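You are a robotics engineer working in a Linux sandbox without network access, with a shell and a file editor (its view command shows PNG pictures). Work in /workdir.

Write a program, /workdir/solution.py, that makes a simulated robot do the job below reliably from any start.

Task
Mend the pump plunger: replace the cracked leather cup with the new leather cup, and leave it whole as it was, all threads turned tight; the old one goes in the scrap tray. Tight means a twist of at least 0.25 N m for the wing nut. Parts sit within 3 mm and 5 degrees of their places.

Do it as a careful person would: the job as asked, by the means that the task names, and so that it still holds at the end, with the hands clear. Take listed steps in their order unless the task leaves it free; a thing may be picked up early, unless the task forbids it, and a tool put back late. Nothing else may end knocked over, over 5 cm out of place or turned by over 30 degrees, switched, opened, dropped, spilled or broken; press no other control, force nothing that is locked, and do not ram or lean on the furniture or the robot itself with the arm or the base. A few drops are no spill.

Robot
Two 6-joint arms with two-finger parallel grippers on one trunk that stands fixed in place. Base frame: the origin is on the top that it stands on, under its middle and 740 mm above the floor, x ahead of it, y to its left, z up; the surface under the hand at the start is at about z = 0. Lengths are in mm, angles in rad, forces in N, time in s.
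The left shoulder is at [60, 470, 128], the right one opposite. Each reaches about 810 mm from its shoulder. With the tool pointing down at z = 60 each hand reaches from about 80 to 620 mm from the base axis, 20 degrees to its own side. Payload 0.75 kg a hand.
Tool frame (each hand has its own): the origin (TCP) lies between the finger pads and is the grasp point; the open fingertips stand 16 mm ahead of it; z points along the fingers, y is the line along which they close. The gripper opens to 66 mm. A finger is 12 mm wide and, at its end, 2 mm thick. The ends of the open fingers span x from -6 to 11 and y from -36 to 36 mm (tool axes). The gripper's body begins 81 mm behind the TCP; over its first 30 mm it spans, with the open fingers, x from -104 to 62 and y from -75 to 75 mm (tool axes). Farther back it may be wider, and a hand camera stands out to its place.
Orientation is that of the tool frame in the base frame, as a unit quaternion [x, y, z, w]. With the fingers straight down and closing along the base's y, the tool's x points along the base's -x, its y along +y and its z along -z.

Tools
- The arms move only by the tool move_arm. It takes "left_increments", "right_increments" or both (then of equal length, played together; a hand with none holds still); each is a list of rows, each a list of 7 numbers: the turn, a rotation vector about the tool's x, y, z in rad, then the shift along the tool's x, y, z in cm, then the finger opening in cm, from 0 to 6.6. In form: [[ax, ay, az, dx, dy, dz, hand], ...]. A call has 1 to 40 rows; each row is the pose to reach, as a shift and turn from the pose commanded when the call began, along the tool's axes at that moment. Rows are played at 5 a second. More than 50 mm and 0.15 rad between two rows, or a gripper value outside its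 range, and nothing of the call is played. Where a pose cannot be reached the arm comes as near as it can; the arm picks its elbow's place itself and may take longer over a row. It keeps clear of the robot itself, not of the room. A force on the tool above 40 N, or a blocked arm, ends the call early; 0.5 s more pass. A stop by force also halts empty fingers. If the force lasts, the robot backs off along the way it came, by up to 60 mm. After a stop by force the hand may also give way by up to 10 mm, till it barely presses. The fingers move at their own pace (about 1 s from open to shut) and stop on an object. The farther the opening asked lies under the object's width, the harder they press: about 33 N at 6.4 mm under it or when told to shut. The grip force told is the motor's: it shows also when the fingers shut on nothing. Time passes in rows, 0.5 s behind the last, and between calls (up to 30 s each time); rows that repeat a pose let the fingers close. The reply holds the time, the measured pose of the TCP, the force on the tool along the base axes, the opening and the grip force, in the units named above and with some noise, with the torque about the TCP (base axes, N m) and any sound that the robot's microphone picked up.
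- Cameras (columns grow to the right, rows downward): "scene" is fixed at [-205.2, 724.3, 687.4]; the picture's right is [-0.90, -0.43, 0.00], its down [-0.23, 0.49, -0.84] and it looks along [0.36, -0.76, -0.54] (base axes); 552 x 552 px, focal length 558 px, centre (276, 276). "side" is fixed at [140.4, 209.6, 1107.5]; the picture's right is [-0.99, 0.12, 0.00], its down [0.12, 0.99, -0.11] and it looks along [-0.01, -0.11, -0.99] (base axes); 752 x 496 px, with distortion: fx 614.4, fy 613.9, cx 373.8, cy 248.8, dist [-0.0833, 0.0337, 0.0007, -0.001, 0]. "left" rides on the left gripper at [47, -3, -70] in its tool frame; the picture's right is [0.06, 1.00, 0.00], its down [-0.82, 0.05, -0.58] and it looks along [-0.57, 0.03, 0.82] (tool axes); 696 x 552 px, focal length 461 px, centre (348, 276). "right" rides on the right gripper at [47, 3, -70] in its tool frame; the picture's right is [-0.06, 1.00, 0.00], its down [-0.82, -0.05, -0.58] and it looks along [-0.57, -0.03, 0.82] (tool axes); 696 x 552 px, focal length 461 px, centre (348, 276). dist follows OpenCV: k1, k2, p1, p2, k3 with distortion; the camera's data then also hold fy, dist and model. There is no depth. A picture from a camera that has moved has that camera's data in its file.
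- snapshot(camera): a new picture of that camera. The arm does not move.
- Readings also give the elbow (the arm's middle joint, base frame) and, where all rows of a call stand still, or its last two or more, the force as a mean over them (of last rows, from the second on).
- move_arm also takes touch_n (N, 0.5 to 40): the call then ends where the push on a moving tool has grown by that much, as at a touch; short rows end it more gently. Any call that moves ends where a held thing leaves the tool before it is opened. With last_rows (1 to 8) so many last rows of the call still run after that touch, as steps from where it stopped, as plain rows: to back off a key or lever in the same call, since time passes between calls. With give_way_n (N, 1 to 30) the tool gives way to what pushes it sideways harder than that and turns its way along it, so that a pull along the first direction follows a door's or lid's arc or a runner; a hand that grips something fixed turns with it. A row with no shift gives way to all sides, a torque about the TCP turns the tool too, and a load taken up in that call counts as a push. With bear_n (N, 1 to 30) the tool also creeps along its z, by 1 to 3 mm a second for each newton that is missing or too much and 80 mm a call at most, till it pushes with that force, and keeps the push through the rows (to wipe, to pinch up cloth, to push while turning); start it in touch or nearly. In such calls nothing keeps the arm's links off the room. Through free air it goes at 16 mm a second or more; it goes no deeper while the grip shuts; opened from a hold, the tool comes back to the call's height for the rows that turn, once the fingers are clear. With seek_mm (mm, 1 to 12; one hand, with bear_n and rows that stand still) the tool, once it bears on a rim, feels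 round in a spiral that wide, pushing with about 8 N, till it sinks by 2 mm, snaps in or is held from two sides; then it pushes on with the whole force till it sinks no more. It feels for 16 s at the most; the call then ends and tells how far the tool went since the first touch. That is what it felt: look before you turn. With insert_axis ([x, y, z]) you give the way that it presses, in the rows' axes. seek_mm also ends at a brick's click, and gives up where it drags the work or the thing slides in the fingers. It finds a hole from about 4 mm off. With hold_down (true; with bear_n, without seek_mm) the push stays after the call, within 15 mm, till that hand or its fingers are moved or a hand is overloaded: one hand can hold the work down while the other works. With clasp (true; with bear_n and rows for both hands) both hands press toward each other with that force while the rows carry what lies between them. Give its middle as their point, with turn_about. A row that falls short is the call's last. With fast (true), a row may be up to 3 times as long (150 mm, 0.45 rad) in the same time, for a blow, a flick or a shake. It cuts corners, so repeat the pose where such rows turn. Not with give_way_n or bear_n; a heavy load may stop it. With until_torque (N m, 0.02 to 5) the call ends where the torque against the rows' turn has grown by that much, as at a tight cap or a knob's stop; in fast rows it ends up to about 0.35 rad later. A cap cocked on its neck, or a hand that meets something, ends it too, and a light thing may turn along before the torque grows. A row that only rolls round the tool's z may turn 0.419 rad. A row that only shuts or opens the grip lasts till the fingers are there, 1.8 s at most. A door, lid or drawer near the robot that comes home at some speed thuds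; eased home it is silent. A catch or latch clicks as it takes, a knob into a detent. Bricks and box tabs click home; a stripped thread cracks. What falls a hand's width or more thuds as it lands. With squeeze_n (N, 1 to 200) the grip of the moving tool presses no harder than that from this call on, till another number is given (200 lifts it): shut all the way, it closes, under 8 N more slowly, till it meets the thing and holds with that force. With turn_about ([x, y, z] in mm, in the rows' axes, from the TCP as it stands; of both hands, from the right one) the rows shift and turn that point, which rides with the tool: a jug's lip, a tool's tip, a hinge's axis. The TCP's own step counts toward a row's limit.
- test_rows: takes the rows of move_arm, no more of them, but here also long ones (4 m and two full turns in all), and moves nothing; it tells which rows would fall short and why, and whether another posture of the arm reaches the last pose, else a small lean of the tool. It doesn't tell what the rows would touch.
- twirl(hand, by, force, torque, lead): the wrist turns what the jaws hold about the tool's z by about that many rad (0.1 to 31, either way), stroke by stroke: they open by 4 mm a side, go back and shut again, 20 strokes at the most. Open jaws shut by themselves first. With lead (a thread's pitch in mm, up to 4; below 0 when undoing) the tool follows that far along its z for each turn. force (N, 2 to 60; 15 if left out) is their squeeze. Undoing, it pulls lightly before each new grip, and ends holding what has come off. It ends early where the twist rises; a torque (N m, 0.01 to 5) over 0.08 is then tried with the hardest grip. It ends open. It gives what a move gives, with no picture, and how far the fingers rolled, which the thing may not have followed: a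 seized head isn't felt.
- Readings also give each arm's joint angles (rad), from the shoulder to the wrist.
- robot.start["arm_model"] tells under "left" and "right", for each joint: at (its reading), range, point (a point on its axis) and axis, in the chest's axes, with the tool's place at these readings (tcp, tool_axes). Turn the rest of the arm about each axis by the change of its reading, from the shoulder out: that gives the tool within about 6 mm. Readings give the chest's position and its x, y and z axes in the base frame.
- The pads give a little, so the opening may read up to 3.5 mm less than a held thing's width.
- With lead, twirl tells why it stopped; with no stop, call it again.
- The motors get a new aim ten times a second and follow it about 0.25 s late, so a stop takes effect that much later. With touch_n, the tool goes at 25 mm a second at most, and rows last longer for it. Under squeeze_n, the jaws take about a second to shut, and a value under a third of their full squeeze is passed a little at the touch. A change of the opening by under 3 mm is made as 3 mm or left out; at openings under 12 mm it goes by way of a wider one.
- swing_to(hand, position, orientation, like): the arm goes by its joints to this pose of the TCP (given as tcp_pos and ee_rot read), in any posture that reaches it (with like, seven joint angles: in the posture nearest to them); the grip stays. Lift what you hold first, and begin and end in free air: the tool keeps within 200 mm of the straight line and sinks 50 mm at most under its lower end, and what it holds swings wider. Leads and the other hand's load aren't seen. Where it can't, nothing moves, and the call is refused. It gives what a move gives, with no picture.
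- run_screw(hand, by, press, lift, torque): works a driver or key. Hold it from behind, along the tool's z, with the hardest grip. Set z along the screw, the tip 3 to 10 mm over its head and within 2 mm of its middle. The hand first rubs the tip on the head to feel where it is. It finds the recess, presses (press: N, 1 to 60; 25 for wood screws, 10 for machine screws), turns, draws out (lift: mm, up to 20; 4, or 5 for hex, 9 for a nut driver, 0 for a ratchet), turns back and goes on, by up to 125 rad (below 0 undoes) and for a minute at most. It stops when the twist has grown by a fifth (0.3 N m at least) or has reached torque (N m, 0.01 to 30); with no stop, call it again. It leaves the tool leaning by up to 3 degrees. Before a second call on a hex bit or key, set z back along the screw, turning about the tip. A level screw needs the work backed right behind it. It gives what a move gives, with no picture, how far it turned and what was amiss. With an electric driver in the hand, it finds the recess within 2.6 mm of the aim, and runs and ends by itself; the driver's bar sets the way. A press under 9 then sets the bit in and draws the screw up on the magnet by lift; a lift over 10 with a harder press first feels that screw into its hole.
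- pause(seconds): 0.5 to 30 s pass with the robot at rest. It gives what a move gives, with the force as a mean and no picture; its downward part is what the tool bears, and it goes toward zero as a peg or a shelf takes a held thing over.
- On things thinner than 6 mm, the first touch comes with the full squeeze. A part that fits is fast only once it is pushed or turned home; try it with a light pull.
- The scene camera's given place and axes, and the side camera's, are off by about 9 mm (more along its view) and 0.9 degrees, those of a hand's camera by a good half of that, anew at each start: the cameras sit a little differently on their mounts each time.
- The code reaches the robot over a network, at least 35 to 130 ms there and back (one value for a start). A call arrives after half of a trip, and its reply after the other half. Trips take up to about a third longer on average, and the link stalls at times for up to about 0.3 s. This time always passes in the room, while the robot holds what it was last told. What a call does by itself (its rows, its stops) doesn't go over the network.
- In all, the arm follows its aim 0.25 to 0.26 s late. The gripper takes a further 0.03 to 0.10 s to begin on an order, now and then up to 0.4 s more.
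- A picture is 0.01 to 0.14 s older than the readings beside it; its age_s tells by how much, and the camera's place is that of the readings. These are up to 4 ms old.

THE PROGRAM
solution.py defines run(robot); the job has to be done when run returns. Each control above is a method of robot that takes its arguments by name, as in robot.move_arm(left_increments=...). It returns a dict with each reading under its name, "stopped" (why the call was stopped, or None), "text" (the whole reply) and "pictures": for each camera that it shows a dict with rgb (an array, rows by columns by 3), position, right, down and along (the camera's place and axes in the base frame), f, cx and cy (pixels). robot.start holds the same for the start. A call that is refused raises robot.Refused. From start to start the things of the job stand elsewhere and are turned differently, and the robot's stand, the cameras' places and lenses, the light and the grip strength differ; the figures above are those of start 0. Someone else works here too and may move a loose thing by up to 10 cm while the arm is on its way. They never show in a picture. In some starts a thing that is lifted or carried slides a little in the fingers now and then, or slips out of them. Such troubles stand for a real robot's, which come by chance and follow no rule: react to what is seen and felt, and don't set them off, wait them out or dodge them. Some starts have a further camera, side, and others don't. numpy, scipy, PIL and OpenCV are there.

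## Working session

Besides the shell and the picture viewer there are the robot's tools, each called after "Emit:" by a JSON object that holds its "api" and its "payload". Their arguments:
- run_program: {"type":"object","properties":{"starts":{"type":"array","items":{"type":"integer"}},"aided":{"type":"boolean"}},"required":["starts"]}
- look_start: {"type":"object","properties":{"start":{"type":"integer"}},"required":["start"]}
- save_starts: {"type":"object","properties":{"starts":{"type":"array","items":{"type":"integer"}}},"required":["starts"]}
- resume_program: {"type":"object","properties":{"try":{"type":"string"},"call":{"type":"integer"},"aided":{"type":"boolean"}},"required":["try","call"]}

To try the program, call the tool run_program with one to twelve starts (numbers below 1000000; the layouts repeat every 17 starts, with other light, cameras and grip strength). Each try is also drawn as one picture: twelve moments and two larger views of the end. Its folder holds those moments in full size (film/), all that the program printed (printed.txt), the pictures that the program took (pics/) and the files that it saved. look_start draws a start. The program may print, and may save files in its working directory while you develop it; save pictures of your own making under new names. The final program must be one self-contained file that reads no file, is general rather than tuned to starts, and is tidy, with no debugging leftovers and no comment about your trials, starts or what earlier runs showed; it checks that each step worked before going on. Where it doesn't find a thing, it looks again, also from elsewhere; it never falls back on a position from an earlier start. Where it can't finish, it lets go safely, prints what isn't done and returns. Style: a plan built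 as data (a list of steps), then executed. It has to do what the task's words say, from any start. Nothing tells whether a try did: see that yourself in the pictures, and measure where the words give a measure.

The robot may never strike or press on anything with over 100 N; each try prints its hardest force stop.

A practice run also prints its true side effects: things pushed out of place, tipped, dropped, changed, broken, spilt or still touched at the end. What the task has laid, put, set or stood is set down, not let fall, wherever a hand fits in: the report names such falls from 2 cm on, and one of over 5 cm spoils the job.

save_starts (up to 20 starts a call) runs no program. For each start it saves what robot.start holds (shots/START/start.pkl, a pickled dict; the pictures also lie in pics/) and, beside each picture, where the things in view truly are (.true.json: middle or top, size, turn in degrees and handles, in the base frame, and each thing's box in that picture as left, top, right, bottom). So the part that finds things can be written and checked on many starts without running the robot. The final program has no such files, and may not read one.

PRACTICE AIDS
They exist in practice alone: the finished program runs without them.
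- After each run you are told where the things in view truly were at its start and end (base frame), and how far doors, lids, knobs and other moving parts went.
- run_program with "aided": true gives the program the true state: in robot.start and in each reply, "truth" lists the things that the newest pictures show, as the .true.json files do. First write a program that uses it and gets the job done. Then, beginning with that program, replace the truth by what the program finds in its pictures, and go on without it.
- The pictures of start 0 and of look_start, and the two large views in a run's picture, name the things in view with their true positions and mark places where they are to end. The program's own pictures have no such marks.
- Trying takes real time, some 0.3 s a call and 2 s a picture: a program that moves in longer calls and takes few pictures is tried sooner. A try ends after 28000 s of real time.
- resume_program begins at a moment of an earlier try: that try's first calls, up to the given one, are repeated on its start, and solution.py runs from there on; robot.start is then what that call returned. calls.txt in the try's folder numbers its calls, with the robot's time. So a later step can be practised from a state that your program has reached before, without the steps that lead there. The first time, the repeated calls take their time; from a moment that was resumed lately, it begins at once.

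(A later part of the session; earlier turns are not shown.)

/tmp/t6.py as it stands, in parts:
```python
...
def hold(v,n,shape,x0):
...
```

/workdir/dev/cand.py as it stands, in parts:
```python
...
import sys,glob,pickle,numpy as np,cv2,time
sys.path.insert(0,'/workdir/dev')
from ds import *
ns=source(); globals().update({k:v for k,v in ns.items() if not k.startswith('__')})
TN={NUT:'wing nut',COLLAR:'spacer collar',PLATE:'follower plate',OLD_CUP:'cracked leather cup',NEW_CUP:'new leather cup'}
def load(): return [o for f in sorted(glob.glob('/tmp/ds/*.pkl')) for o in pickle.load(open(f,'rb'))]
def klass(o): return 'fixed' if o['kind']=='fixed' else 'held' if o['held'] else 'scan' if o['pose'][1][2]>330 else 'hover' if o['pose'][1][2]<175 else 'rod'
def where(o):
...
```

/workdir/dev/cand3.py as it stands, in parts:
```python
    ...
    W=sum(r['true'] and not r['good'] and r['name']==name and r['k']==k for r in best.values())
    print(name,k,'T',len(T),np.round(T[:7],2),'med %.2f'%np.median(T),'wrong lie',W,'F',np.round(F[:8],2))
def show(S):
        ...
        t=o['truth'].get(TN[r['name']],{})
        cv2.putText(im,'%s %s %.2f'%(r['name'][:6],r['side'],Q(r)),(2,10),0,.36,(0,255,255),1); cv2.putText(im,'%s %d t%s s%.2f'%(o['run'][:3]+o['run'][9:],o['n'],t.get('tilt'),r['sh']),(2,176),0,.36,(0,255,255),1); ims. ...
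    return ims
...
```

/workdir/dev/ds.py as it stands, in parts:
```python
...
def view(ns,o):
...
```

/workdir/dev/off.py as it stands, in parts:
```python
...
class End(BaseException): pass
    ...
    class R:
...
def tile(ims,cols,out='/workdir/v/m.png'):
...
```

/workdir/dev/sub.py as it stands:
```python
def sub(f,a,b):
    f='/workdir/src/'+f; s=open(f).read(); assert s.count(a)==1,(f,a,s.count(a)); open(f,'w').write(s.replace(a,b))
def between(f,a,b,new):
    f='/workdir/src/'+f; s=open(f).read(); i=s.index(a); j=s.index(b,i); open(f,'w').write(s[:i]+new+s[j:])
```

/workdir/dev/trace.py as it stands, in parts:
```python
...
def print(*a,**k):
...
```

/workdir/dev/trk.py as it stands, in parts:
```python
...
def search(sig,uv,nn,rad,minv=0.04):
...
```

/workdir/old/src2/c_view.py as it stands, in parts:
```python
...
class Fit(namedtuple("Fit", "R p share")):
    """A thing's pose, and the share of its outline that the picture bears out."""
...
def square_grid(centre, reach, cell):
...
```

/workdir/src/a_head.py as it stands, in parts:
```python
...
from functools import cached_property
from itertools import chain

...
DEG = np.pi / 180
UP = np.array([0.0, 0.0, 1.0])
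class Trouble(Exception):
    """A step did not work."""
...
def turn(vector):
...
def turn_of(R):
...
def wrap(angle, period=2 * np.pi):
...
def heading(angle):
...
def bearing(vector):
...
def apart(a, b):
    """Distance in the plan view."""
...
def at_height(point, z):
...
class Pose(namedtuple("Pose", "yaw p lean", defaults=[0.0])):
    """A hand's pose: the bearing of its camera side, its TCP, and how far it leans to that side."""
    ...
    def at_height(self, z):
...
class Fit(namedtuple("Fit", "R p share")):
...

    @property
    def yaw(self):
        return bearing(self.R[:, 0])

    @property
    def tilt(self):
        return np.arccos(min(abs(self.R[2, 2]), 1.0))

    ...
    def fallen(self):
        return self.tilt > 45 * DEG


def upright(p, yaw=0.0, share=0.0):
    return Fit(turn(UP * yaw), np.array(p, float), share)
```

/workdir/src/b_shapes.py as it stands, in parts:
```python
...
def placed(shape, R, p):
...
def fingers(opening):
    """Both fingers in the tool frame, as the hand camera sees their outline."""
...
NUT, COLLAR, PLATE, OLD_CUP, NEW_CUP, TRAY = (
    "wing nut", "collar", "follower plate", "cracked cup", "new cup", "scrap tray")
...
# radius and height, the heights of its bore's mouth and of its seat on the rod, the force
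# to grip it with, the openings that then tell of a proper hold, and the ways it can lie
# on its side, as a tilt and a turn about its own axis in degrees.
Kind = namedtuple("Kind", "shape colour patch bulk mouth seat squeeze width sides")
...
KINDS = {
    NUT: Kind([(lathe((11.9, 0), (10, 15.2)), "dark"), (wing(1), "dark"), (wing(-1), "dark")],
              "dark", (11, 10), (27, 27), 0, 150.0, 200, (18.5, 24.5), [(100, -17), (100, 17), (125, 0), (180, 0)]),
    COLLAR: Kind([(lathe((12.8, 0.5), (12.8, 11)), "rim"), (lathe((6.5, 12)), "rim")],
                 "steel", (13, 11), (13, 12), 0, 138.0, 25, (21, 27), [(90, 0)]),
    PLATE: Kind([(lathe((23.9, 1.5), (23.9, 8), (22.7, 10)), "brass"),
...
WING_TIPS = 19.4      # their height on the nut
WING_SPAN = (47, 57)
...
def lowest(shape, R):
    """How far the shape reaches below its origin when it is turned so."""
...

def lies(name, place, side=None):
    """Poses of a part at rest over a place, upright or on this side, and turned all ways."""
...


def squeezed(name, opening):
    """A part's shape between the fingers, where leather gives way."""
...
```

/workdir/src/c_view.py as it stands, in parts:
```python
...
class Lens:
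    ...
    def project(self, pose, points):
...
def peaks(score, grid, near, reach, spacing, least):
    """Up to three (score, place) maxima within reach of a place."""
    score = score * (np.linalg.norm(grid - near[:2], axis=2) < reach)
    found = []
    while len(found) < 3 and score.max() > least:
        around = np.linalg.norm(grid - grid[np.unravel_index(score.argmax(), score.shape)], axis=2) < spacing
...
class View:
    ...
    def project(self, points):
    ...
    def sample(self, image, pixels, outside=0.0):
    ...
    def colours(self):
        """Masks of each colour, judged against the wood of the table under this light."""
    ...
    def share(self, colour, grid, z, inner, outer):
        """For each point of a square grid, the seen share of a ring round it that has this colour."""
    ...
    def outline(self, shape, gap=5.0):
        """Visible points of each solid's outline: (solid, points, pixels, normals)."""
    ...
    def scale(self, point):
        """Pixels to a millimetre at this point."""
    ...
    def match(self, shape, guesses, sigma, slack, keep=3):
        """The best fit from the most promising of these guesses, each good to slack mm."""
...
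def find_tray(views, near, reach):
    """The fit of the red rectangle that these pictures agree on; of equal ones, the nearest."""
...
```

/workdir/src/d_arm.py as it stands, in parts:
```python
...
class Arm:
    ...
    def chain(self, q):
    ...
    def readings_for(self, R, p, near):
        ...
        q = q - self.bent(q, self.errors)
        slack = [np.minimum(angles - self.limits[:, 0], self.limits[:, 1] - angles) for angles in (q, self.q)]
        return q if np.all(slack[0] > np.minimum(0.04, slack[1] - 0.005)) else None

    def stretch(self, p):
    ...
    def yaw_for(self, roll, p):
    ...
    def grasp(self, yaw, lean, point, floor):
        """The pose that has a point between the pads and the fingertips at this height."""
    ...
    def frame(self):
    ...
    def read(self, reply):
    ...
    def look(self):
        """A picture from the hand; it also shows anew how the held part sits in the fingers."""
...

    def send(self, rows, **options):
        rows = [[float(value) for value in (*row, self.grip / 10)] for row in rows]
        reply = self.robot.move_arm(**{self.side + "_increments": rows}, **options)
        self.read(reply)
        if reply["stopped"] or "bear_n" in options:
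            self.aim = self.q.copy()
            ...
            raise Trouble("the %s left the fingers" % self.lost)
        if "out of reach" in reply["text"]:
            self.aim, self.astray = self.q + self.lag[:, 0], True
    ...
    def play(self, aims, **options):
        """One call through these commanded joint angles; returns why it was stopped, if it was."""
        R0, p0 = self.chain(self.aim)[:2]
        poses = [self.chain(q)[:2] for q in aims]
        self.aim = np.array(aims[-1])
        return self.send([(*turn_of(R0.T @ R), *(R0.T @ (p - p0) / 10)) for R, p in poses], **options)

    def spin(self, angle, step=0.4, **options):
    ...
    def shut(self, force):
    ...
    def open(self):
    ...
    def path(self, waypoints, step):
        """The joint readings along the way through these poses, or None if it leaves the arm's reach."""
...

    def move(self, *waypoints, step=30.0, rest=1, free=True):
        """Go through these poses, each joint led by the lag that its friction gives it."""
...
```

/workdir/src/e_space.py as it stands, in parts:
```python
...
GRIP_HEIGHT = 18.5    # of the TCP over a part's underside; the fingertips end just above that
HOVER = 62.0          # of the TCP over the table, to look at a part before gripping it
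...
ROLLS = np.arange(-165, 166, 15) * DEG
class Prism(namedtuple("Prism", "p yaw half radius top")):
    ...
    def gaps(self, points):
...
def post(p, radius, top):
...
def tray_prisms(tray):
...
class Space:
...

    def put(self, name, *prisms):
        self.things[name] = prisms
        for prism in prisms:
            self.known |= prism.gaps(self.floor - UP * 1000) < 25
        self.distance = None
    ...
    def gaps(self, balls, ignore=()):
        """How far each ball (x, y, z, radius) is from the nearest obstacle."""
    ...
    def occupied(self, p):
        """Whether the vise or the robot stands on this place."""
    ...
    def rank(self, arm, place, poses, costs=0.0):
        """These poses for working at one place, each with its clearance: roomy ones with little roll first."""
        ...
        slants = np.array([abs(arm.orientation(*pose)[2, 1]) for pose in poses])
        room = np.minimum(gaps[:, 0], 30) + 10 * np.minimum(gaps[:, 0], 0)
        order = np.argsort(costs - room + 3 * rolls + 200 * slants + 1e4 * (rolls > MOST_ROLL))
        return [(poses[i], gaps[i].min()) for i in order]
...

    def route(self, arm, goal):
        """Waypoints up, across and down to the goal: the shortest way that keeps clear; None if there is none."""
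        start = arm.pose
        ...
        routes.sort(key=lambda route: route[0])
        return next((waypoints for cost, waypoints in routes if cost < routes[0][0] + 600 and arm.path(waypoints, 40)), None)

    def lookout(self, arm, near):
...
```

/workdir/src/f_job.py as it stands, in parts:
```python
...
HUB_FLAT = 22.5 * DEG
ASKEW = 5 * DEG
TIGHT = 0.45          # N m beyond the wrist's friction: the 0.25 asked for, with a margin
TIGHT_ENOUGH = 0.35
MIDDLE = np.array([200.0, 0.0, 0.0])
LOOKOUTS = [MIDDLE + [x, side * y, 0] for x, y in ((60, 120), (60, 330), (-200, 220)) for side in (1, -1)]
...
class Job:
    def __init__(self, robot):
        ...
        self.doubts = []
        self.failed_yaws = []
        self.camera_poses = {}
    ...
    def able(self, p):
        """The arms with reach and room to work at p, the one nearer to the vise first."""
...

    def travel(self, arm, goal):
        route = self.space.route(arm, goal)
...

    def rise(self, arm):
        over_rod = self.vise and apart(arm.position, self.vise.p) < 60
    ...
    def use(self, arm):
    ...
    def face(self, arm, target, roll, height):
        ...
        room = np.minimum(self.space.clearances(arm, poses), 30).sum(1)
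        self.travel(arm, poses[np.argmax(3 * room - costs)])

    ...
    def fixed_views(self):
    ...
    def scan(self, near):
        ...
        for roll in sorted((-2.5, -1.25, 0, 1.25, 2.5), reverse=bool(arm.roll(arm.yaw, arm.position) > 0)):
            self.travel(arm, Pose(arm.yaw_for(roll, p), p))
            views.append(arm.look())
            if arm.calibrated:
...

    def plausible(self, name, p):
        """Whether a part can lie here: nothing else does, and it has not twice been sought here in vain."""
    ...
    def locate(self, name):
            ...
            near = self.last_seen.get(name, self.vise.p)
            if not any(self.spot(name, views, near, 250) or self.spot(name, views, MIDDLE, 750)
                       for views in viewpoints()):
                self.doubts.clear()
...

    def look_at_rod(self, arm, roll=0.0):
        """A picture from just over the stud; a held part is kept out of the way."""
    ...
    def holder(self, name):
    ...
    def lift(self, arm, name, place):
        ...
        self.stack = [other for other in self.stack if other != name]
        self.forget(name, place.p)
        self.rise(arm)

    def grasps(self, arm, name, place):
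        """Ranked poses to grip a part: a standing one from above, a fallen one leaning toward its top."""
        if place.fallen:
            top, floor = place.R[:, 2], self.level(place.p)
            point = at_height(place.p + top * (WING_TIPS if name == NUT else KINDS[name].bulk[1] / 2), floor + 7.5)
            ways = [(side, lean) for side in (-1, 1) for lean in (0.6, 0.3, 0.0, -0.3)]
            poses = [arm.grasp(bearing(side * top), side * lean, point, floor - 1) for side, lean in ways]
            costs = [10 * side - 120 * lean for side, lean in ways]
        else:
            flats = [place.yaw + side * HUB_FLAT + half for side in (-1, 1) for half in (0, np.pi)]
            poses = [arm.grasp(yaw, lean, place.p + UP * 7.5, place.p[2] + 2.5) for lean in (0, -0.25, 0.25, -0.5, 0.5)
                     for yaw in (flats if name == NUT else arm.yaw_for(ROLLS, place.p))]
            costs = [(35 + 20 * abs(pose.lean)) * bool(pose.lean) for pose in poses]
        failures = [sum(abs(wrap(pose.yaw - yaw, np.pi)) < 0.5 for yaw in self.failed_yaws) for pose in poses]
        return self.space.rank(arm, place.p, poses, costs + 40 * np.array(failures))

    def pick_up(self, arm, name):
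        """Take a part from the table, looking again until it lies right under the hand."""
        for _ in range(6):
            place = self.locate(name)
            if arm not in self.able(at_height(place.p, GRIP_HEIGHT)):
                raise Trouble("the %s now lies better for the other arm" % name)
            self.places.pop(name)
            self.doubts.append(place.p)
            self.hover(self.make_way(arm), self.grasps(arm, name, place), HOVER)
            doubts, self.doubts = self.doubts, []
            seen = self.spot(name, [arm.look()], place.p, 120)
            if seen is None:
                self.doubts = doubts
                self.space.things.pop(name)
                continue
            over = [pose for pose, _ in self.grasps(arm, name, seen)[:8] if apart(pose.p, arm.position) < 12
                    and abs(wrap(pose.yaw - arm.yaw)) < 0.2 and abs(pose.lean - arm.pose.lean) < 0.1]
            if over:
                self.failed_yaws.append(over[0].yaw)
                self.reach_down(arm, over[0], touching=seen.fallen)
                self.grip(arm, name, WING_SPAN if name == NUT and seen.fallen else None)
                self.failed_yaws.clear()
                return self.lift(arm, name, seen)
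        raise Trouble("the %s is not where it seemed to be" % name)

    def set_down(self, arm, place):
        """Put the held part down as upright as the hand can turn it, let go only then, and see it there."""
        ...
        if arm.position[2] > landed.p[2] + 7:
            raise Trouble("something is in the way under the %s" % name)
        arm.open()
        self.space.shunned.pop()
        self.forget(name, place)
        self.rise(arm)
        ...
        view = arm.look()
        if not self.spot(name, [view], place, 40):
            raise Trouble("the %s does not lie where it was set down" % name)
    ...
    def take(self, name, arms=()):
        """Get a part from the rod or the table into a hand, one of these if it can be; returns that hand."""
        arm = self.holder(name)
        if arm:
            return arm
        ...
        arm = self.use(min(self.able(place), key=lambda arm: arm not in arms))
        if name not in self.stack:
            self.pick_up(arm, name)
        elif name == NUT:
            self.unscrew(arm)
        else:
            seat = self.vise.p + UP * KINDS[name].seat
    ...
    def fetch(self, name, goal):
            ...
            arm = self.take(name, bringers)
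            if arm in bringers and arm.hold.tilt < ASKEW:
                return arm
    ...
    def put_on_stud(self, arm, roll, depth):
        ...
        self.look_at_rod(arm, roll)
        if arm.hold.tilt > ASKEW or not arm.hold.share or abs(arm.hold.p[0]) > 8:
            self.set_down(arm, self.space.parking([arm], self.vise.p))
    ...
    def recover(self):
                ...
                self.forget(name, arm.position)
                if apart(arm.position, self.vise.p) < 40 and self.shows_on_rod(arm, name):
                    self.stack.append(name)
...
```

View /workdir/runs/026_start18/film.png

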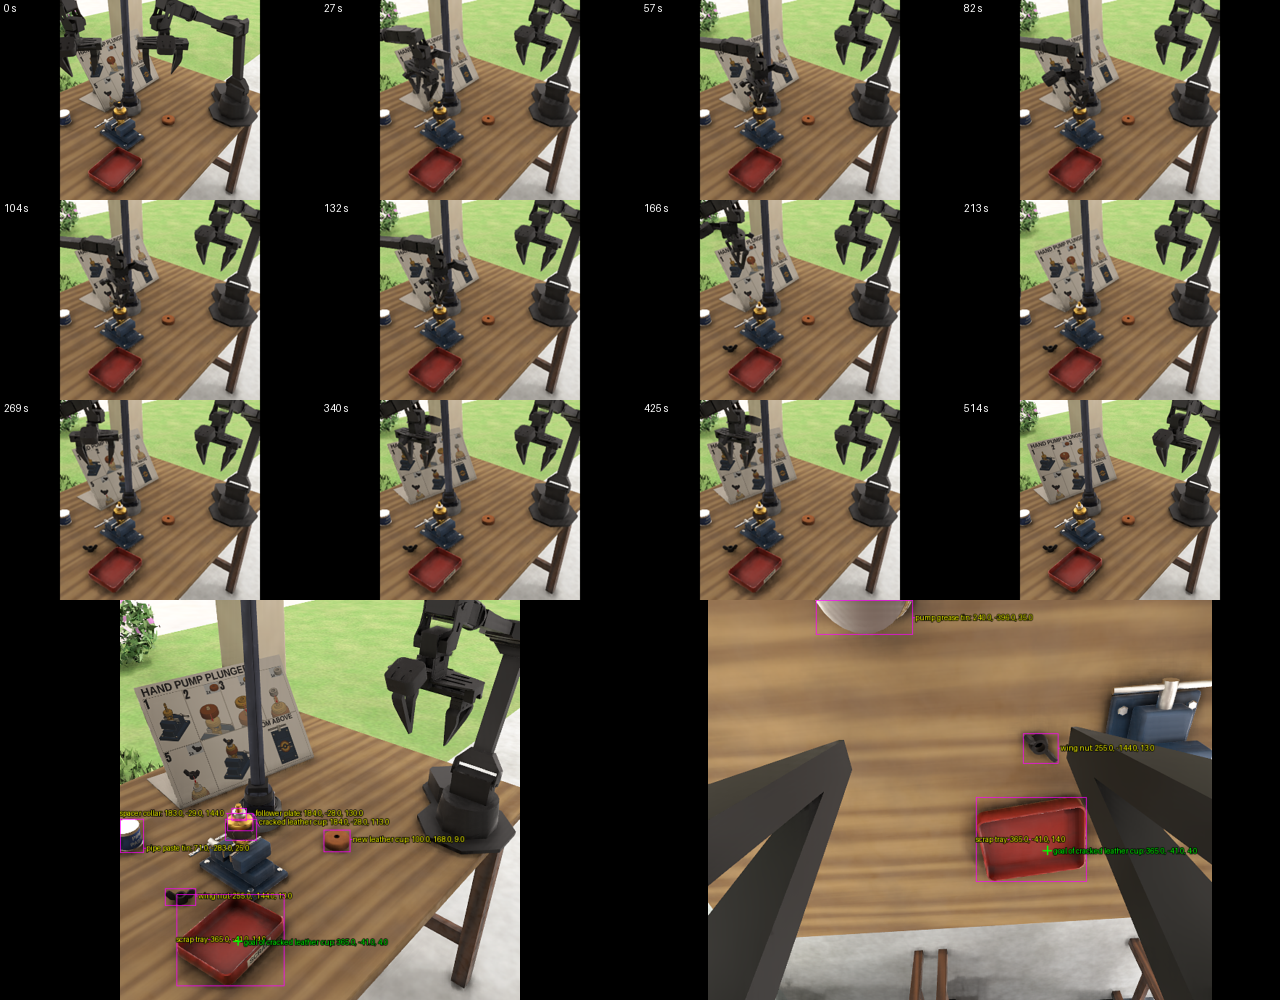

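```bash
cd /workdir && grep -h " hover " runs/024*/out.txt runs/026_start2[0-3]/out.txt | awk '{print $NF}' | sort -n | head -12 | tr '\n' ' '; echo; python3 - <<'E'
import sys; sys.path.insert(0,'dev')
from sub import *
between('c_view.py','    def find(self','    def tray_votes','''    def surround(self, shape):
        """The share of a ring round the shape that is in view and shows bare ground."""
        points = np.concatenate([points for points, _ in shape])
        width = 2 + 2.5 * self.scale(points.mean(0))
        return sum(self.sample(self.colours["ground"], pixels + width * normals).sum()
                   for _, _, pixels, normals in self.outline([(points, "rim")], np.inf)) / 30

    def find(self, name, near, reach):
        """Fits of this part within reach of a place and on that level, their share cut by what crowds or hides them."""
        kind, level = KINDS[name], near[2]
        radius, height = kind.patch
        grid = square_grid(near, reach + radius + 30, radius / 6)
        patch = self.share(kind.colour, grid, level + height, 0, radius)
        score = (patch > 0.3) * patch * self.share("ground", grid, level, 1.25 * radius + 6, 1.25 * radius + 20)
        for blob, place in peaks(score, grid, near, reach, 2 * radius, 0.15):
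            fits = []
            for side in (None, *kind.sides):
                sigma = [6, 6, 1, 0.04 * bool(side), 0.04 * bool(side), 0.2 * (name == NUT or bool(side))]
                fit = self.match(kind.shape, lies(name, at_height(place, level), side), sigma, radius / 4 + 1)
                fits.append(fit._replace(share=fit.share - 0.1 * bool(side)))
            fit = max(fits, key=lambda fit: fit.share)
            yield fit._replace(share=(2 * fit.share + blob) / 3 * self.surround(placed(kind.shape, fit.R, fit.p)))

''')
E
cat > dev/cand4.py <<'E'
import sys; sys.path.insert(0,'/workdir/dev')
from cand import *
D=load()
for o in D:
    if o['run']=='026_start24' and o['n']>108: o['truth']['wing nut']=dict(centre=[293,-4,13],tilt=180)
if len(sys.argv)>1 and sys.argv[1] in '01':
    pick,_=pickle.load(open('/tmp/cand_0.pkl','rb')); out=[]
    for i in sorted(pick)[int(sys.argv[1])::2]:
        v=view(ns,D[i]); near,reach=where(D[i])
        for name in KINDS: out+=[(i,name,tuple(f)) for f in v.find(name,near,reach)]
    pickle.dump(out,open('/tmp/c4_%s.pkl'%sys.argv[1],'wb')); sys.exit()
from off import tile
best={}
for i,name,f in sum((pickle.load(open('/tmp/c4_%d.pkl'%k,'rb')) for k in (0,1)),[]):
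    f=Fit(*f); o=D[i]; t=o['truth'].get(TN[name]); c=f.p+f.R[:,2]*KINDS[name].bulk[1]/2
    true=bool(t) and apart(c,t['centre'])<(28 if o['kind']=='fixed' else 22) and t['centre'][2]<30; tilt=np.arccos(f.R[2,2])/DEG
    v=Fit(*o['vise']); loc=(f.p-v.p)@v.R
    if not true and -76<loc[0]<86 and abs(loc[1])<51: continue
    r=dict(i=i,name=name,fit=f,true=true,k=klass(o),good=true and (abs(t['tilt']-tilt)<14 or name==COLLAR and abs(t['tilt']-180+tilt)<14),tilt=tilt,q=f.share)
    key=(i,name,true)
    if key not in best or r['q']>best[key]['q']: best[key]=r
for name in KINDS:
  for k in ('scan','fixed','hover'):
    S=[r for r in best.values() if r['name']==name and r['k']==k]
    T=sorted(r['q'] for r in S if r['true']); F=sorted((r['q'] for r in S if not r['true']),reverse=True)
    print(name,k,'T',len(T),np.round(T[:7],2),'med %.2f'%np.median(T),'wrong',sum(r['true'] and not r['good'] and r['q']>.4 for r in S),'F',np.round(F[:7],2))
def show(S):
    ims=[]
    for r in S:
        o=D[r['i']]; v=view(ns,o); c=v.project(r['fit'].p); h=int(max(30,45*v.scale(r['fit'].p))); M=np.float32([[90/h,0,90-c[0]*90/h],[0,90/h,90-c[1]*90/h]])
        im=cv2.warpAffine(np.ascontiguousarray(v.rgb[...,::-1]),M,(180,180),flags=cv2.INTER_CUBIC)
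        for _,_,px,_ in v.outline(placed(KINDS[r['name']].shape,r['fit'].R,r['fit'].p)):
            for p in px@M[:,:2].T+M[:,2]: im[int(np.clip(p[1],0,179)),int(np.clip(p[0],0,179))]=(0,255,0)
        t=o['truth'].get(TN[r['name']],{})
        cv2.putText(im,'%s %.0f %.2f'%(r['name'][:6],r['tilt'],r['q']),(2,10),0,.4,(0,255,255),1); cv2.putText(im,'%s %d t%s'%(o['run'][:3]+o['run'][9:],o['n'],t.get('tilt')),(2,176),0,.4,(0,255,255),1); ims.append(im)
    return ims
Q=lambda r:r['q']
F=sorted((r for r in best.values() if not r['true']),key=Q,reverse=True)[:10]
T=sorted((r for r in best.values() if r['true'] and r['q']<.47),key=Q,reverse=True)[:20]
W=[r for r in best.values() if r['true'] and not r['good'] and Q(r)>.4][:10]
tile(show(F)+show(T)+show(W),10)
E
export OMP_NUM_THREADS=1 OPENBLAS_NUM_THREADS=1; python3 dev/cand4.py 0 & python3 dev/cand4.py 1; wait; python3 dev/cand4.py
```

```text
-9 1 3 3 6 7 8 10 11 12 13 13 
wing nut scan T 61 [0.21 0.23 0.24 0.27 0.37 0.41 0.45] med 0.69 wrong 4 F [0.35 0.35 0.35 0.34 0.33 0.31 0.3 ]
wing nut fixed T 18 [0.4  0.45 0.6  0.76 0.78 0.79 0.81] med 0.82 wrong 2 F [0.46 0.45 0.45 0.43 0.42 0.36 0.35]
wing nut hover T 93 [0.06 0.1  0.17 0.19 0.26 0.3  0.31] med 0.78 wrong 2 F [0.24 0.23 0.23 0.23 0.22 0.22 0.22]
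collar scan T 17 [0.63 0.67 0.7  0.7  0.7  0.72 0.77] med 0.78 wrong 0 F [0.34 0.34 0.28 0.28 0.26 0.26 0.25]
collar fixed T 6 [0.17 0.17 0.17 0.6  0.78 0.83] med 0.38 wrong 0 F [0.38 0.36 0.36 0.35 0.35 0.35 0.34]
collar hover T 55 [0.3  0.48 0.64 0.66 0.67 0.68 0.68] med 0.72 wrong 0 F [0.36 0.25 0.22 0.22 0.2  0.18 0.17]
follower plate scan T 12 [0.24 0.29 0.38 0.56 0.6  0.69 0.79] med 0.74 wrong 0 F [0.28 0.27 0.17 0.16 0.16 0.16 0.15]
follower plate fixed T 6 [0.82 0.82 0.88 0.91 0.93 0.97] med 0.89 wrong 0 F [0.3  0.28 0.28 0.27 0.27 0.27 0.26]
follower plate hover T 41 [0.49 0.77 0.81 0.82 0.84 0.85 0.85] med 0.87 wrong 1 F [0.08 0.06]
cracked cup scan T 10 [0.15 0.24 0.26 0.32 0.33 0.39 0.4 ] med 0.36 wrong 0 F [0.4  0.34 0.31 0.24 0.24 0.23 0.23]
cracked cup fixed T 5 [0.1  0.26 0.9  0.9  0.93] med 0.90 wrong 0 F [0.48 0.47 0.45 0.45 0.45 0.44 0.42]
cracked cup hover T 24 [0.05 0.07 0.18 0.81 0.84 0.87 0.89] med 0.93 wrong 0 F [0.28 0.24 0.23 0.23 0.23 0.23 0.22]
new cup scan T 55 [0.15 0.16 0.44 0.46 0.47 0.48 0.49] med 0.77 wrong 0 F []
new cup fixed T 25 [0.25 0.31 0.43 0.7  0.8  0.8  0.82] med 0.89 wrong 0 F []
new cup hover T 32 [0.2  0.5  0.51 0.55 0.57 0.57 0.59] med 0.85 wrong 0 F [0.09]
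```

View /workdir/v/m.png

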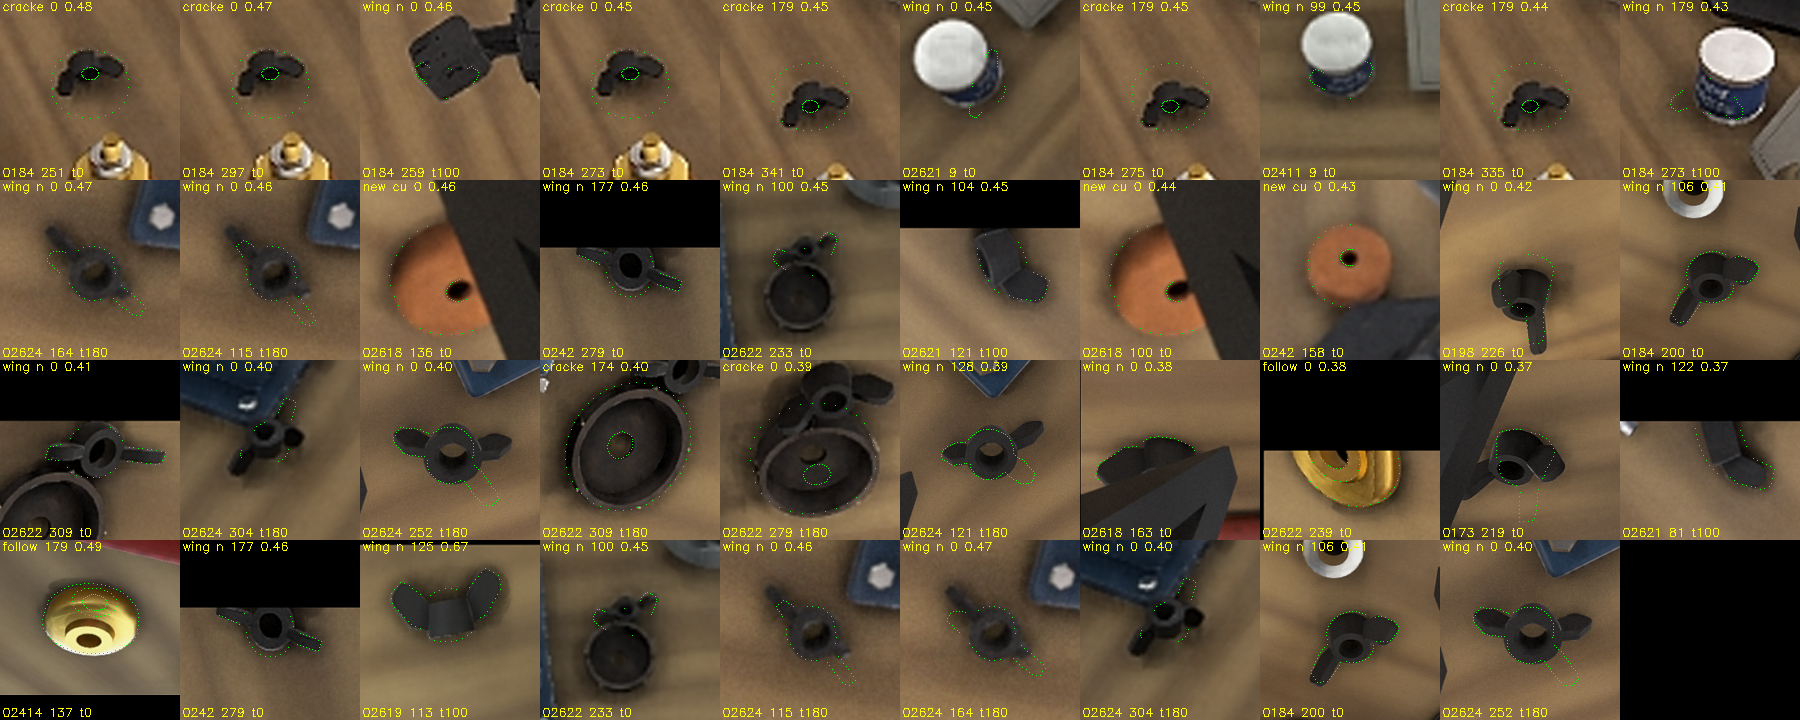

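```bash
cd /workdir && python3 - <<'E'
import sys; sys.path.insert(0,'dev')
from sub import *
sub('a_head.py','np.arccos(min(abs(self.R[2, 2]), 1.0))','np.arccos(np.clip(self.R[2, 2], -1, 1))')
sub('a_head.py','from itertools import chain','from itertools import chain, islice')
sub('a_head.py','''        return self.tilt > 45 * DEG
''','''        return self.tilt > 45 * DEG

    @property
    def upside_down(self):
        return self.tilt > 160 * DEG
''')
sub('b_shapes.py','''the ways it can lie
# on its side, as a tilt''','''the other ways
# it can lie, as a tilt''')
between('b_shapes.py','def lies(','def squeezed(','''def lies(name, side, level, eye, centre):
    """Poses of a part at rest on this side, turned all ways, whose patch the eye sees in line with the centre."""
    kind = KINDS[name]
    tipped = turn([side[0] * DEG, 0, 0]) @ turn(UP * side[1] * DEG)
    span = 360 if side[0] % 180 else 180 if name == NUT else 1
    height = level + lowest(kind.shape, tipped) + tipped[2, 2] * kind.patch[1]
    patch = centre + (eye - centre) * (height - centre[2]) / (eye[2] - centre[2])
    turns = [turn(UP * yaw) @ tipped for yaw in np.arange(0, span, 15) * DEG]
    return [Fit(R, patch - R[:, 2] * kind.patch[1], 0.0) for R in turns]


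''')
sub('c_view.py','''            for side in (None, *kind.sides):
                sigma = [6, 6, 1, 0.04 * bool(side), 0.04 * bool(side), 0.2 * (name == NUT or bool(side))]
                fit = self.match(kind.shape, lies(name, at_height(place, level), side), sigma, radius / 4 + 1)
                fits.append(fit._replace(share=fit.share - 0.1 * bool(side)))
''','''            for side in ((0, 0), *kind.sides):
                guesses = lies(name, side, level, self.pose[1], at_height(place, level + height))
                sway = 0.04 * bool(side[0] % 180)
                fit = self.match(kind.shape, guesses, [6, 6, 1, sway, sway, 0.2 * (len(guesses) > 1)], radius / 4 + 1)
                fits.append(fit._replace(share=fit.share - 0.1 * bool(side[0])))
''')
sub('c_view.py','"""Up to three (score, place) maxima within reach of a place."""','"""Up to four (score, place) maxima within reach of a place."""')
sub('c_view.py','len(found) < 3','len(found) < 4')

# ---- arm
sub('d_arm.py','''        slack = [np.minimum(angles - self.limits[:, 0], self.limits[:, 1] - angles) for angles in (q, self.q)]
        return q if np.all(slack[0] > np.minimum(0.04, slack[1] - 0.005)) else None
''','''        return q if np.all((q > self.limits[:, 0] - 0.03) & (q < self.limits[:, 1] + 0.03)) else None
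''')
sub('d_arm.py','''    @property
    def calibrated(self):''','''    @property
    def askew(self):
        """Whether the held part's axis is out of line with the fingers."""
        return self.hold.tilt < np.pi - 5 * DEG

    @property
    def calibrated(self):''')
between('d_arm.py','    def send(','        self.read(reply)\n        if reply["stopped"]','''    def increments(self, rows):
        return {self.side + "_increments": [[float(value) for value in (*row, self.grip / 10)] for row in rows]}

    def rows_to(self, aims):
        R0, p0 = self.chain(self.aim)[:2]
        return [(*turn_of(R0.T @ R), *(R0.T @ (p - p0) / 10)) for R, p, _, _ in map(self.chain, aims)]

    def send(self, rows, **options):
        reply = self.robot.move_arm(**self.increments(rows), **options)
''')
sub('d_arm.py','if "out of reach" in reply["text"]:','if "short by" in reply["text"]:')
sub('d_arm.py','''        R0, p0 = self.chain(self.aim)[:2]
        poses = [self.chain(q)[:2] for q in aims]
        self.aim = np.array(aims[-1])
        return self.send([(*turn_of(R0.T @ R), *(R0.T @ (p - p0) / 10)) for R, p in poses], **options)
''','''        rows, self.aim = self.rows_to(aims), np.array(aims[-1])
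        return self.send(rows, **options)
''')
sub('d_arm.py','''    def move(self, *waypoints''','''    def can_follow(self, waypoints):
        """Whether the robot, asked beforehand, finds the way through these poses in reach."""
        path = self.path(waypoints, 40)
        if path is None:
            return False
        aims = np.array(path[::-1][::len(path) // 40 + 1][::-1]) + self.lag[:, 0]
        return "short by" not in self.robot.test_rows(**self.increments(self.rows_to(aims)))["text"]

    def move(self, *waypoints''')

# ---- space
sub('e_space.py','''    def put(self, name, *prisms):
        self.things[name] = prisms
''','''    def put(self, name, *prisms):
        """Note a thing that has stood on the table all along, and so explains the cells there."""
        self.things[name] = prisms
''')
sub('e_space.py','''        room = np.minimum(gaps[:, 0], 30) + 10 * np.minimum(gaps[:, 0], 0)
''','''        room = np.minimum(gaps[:, 0], 30) + 10 * np.minimum(gaps.min(1), 0)
''')
sub('e_space.py','''    def route(self, arm, goal):
        """Waypoints up, across and down to the goal: the shortest way that keeps clear; None if there is none."""''','''    def route(self, arm, goal, *onward):
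        """Waypoints of the shortest clear way up, across and down to the goal, if the arm can take it and go on."""''')
sub('e_space.py','''        return next((waypoints for cost, waypoints in routes if cost < routes[0][0] + 600 and arm.path(waypoints, 40)), None)
''','''        good = [waypoints for cost, waypoints in routes[:6] if cost < routes[0][0] + 600]
        return next((waypoints for waypoints in good if arm.can_follow([*waypoints, *onward])), None)
''')

# ---- job
sub('f_job.py','ASKEW = 5 * DEG\n','')
sub('f_job.py','self.failed_yaws = []','self.failed_grasps = []')
between('f_job.py','    def travel(','    def rise(','''    def travel(self, arm, *goals):
        """Go to the first of these poses to which there is a way."""
        route = next(filter(None, (self.space.route(arm, goal) for goal in goals)), None)
        if route is None:
            raise Trouble("the %s arm has no way to %s" % (arm.side, np.round(goals[0].p)))
        arm.move(*route)

    def hover(self, arm, ranked, height):
        """Go over the first of these poses that has room and is in reach; returns it."""
        for pose in islice((pose for pose, gap in ranked if gap > -12), 25):
            route = self.space.route(arm, pose.at_height(height), pose)
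            if route:
                arm.move(*route)
                return pose
        raise Trouble("there is no room for the %s hand at %s" % (arm.side, np.round(ranked[0][0].p)))

''')
sub('f_job.py','self.travel(arm, poses[np.argmax(3 * room - costs)])','self.travel(arm, *[poses[i] for i in np.argsort(costs - 3 * room)[:15]])')
sub('f_job.py','''            self.travel(arm, Pose(arm.yaw_for(roll, p), p))
''','''            self.travel(arm, *[Pose(arm.yaw_for(roll, p), p - UP * drop) for drop in (0, 30, 60)])
''')
between('f_job.py','    def plausible(','    def look_at_rod(','''    def search(self, name, views, near, reach):
        """For each picture, the likely fits of a loose thing; places where it was sought in vain count less."""
        if name == TRAY:
            return [[find_tray(views, near, reach)]]
        taken = [fit.p for other, fit in self.places.items() if other not in (name, TRAY)]
        return [[fit._replace(share=fit.share * 0.8 ** sum(apart(fit.p, p) < 20 for p in self.doubts))
                 for fit in view.find(name, at_height(near, self.level(near)), reach)
                 if not self.space.occupied(fit.p) and all(apart(fit.p, p) > 20 for p in taken)] for view in views]

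    def accept(self, name, finds, least):
        """Note the fit that most pictures bear out, if there is one this good."""
        def support(fit):
            return sum(max((other.share for other in fits if apart(fit.p, other.p) < 20), default=0) for fits in finds)

        good = [fit for fit in chain(*finds) if fit.share > least]
        if not good:
            return None
        fit = self.places[name] = max(good, key=lambda fit: fit.share + support(fit) / 4)
        self.last_seen.setdefault(name, fit.p)
        self.space.things[name] = tray_prisms(fit) if name == TRAY else [post(fit.p, *KINDS[name].bulk)]
        if name in (TRAY, NEW_CUP):
            self.space.put(name, *self.space.things[name])
        return fit

    def spot(self, name, views, near, reach, least=0.26):
        return self.accept(name, self.search(name, views, near, reach), least)

    def forget(self, name, near):
        self.places.pop(name, None)
        self.space.things.pop(name, None)
        self.last_seen[name] = at_height(near, 0)

    def locate(self, name):
        """Where a loose thing is; if that is not known, look from ever more places and settle for ever less."""
        def viewpoints():
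            yield self.scan(near)
            yield self.fixed_views()
            yield from map(self.scan, sorted(LOOKOUTS, key=lambda p: apart(p, near)))

        if name in self.places:
            return self.places[name]
        near, finds = self.last_seen.get(name, self.vise.p), []
        for views, least in zip(viewpoints(), (0.47, 0.47, 0.4, 0.35, 0.32, 0.3, 0.3, 0.3)):
            finds += self.search(name, views, MIDDLE, 750)
            if self.accept(name, finds, least):
                return self.places[name]
        self.doubts.clear()
        raise Trouble("the %s is nowhere to be seen" % name)

''')
between('f_job.py','    def grasps(','    def set_down(','''    def grasps(self, arm, name, place):
        """Ranked poses to grip a part: a standing one from above, a fallen one leaning so that it can be righted."""
        if place.fallen:
            top, floor = place.R[:, 2], self.level(place.p)
            point = at_height(place.p + top * WING_TIPS, floor + 7.5) if name == NUT else place.p + top * 6
            turns = [np.pi / 2, -np.pi / 2] if name == NUT else ROLLS[::2]
            ways = [(yaw + np.pi * (side < 0), side, lean) for side in (-1, 1) for lean in (0.6, 0.3, 0.0, -0.3)
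                    for yaw in (place.yaw + np.array(turns) if place.upside_down else [bearing(top)])]
            poses = [arm.grasp(yaw, side * lean, point, floor - (name == NUT)) for yaw, side, lean in ways]
            costs = [10 * side - 120 * lean for _, side, lean in ways]
        else:
            flats = [place.yaw + side * HUB_FLAT + half for side in (-1, 1) for half in (0, np.pi)]
            poses = [arm.grasp(yaw, lean, place.p + UP * 7.5, place.p[2] + 2.5) for lean in (0, -0.25, 0.25, -0.5, 0.5)
                     for yaw in (flats if name == NUT else arm.yaw_for(ROLLS, place.p))]
            costs = [(35 + 20 * abs(pose.lean)) * bool(pose.lean) for pose in poses]
        failures = [sum((abs(wrap(pose.yaw - failed.yaw, np.pi)) < 0.5) * (1 + (pose.lean == failed.lean))
                        for failed in self.failed_grasps) for pose in poses]
        return self.space.rank(arm, place.p, poses, costs + 30 * np.array(failures))

    def pick_up(self, name, arms):
        """Take a part from the table, looking again until it lies right under the hand; returns that hand."""
        for _ in range(6):
            place = self.locate(name)
            arm = self.use(min(self.able(at_height(place.p, GRIP_HEIGHT)), key=lambda arm: arm not in arms))
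            self.places.pop(name)
            self.doubts.append(place.p)
            chosen = self.hover(arm, self.grasps(arm, name, place), HOVER)
            seen = self.spot(name, [arm.look()], place.p, 120)
            if seen is None:
                self.space.things.pop(name)
                continue
            over = [pose for pose, gap in self.grasps(arm, name, seen) if gap > -12 and pose.lean == chosen.lean
                    and apart(pose.p, chosen.p) < 12 and abs(wrap(pose.yaw - chosen.yaw)) < 0.2]
            if over and seen.fallen == place.fallen:
                self.failed_grasps.append(over[0])
                self.reach_down(arm, over[0], touching=seen.fallen)
                self.grip(arm, name, WING_SPAN if name == NUT and seen.fallen else None)
                self.lift(arm, name, seen)
                return arm
        raise Trouble("the %s is not where it seemed to be" % name)

    def tip_over(self, arm):
        """Roll a disc that stands on its edge down on to its underside, letting it turn between the fingers."""
        (R, p), pose, kind = arm.frame, arm.pose, KINDS[arm.held]
        top = R @ arm.hold.R[:, 2]
        axis = heading(bearing(top) - np.pi / 2)
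        lever = 6 * top + kind.bulk[0] * np.cross(axis, top)
        arm.shut(8)
        arm.move(*[pose._replace(p=p + turn(axis * angle) @ lever - lever - UP * 4)
                   for angle in np.linspace(0, np.arccos(top[2]) - 0.4, 12)], free=False)

''')
sub('f_job.py','''            raise Trouble("something is in the way under the %s" % name)
''','''            raise Trouble("something is in the way under the %s" % name)
        if name != NUT and arm.frame[0][2] @ arm.hold.R[:, 2] < 0.5:
            self.tip_over(arm)
''')
sub('f_job.py','[view], place, 40):','[view], place, 60):')
sub('f_job.py','''        self.forget(name, place.p)
        self.rise(arm)
''','''        self.forget(name, place.p)
        self.doubts, self.failed_grasps = [], []
        self.rise(arm)
''')
between('f_job.py','''        arm = self.holder(name)
        if arm:''','            self.unscrew(arm)\n        else:','''        if name not in self.stack:
            return self.holder(name) or self.pick_up(name, arms)
        arm = self.use(min(self.able(at_height(self.vise.p, 185)), key=lambda arm: arm not in arms))
        if name == NUT:
''')
sub('f_job.py','arm in bringers and arm.hold.tilt < ASKEW','arm in bringers and not arm.askew')
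sub('f_job.py','if arm.hold.tilt > ASKEW or','if arm.askew or')
sub('f_job.py','self.spot(name, views, MIDDLE, 750)\n        for roll','self.spot(name, views, MIDDLE, 750, 0.4)\n        for roll')
sub('f_job.py','apart(arm.position, self.vise.p) < 40 and self.shows_on_rod','apart(arm.position, self.vise.p) < 160 and self.shows_on_rod')
E
grep -n "def scrap" -A20 src/f_job.py
```

```text
473:    def scrap(self):
474-        tray = self.locate(TRAY)
475-        if OLD_CUP not in self.stack and not self.holder(OLD_CUP) and lies_in(tray, self.locate(OLD_CUP).p, 30):
476-            return
477-        arm = self.fetch(OLD_CUP, tray.p + UP * (TRAY_FLOOR + GRIP_HEIGHT))
478-        self.travel(arm, self.space.best_pose(arm, tray.p + UP * (TRAY_FLOOR + GRIP_HEIGHT))[0].at_height(HOVER + 30))
479-        seen = self.spot(TRAY, [arm.look()] + self.fixed_views(), tray.p, 130)
480-        if seen is None:
481-            self.set_down(arm, self.space.parking([arm], tray.p))
482-            self.forget(TRAY, tray.p)
483-        if seen is None or apart(seen.p, tray.p) > 15:
484-            raise Trouble("the scrap tray is no longer where it was")
485-        view = self.set_down(arm, seen.p + UP * TRAY_FLOOR)
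486-        tray = self.spot(TRAY, [view], seen.p, 130)
487-        if tray is None or not lies_in(tray, self.places[OLD_CUP].p, 30):
488-            raise Trouble("the cracked cup does not lie in the tray")
489-
490-    def fit(self, name):
491-        arm = self.nearest(self.vise.p)
492-        if name not in self.stack:
493-            seat = self.vise.p + UP * KINDS[name].seat
```

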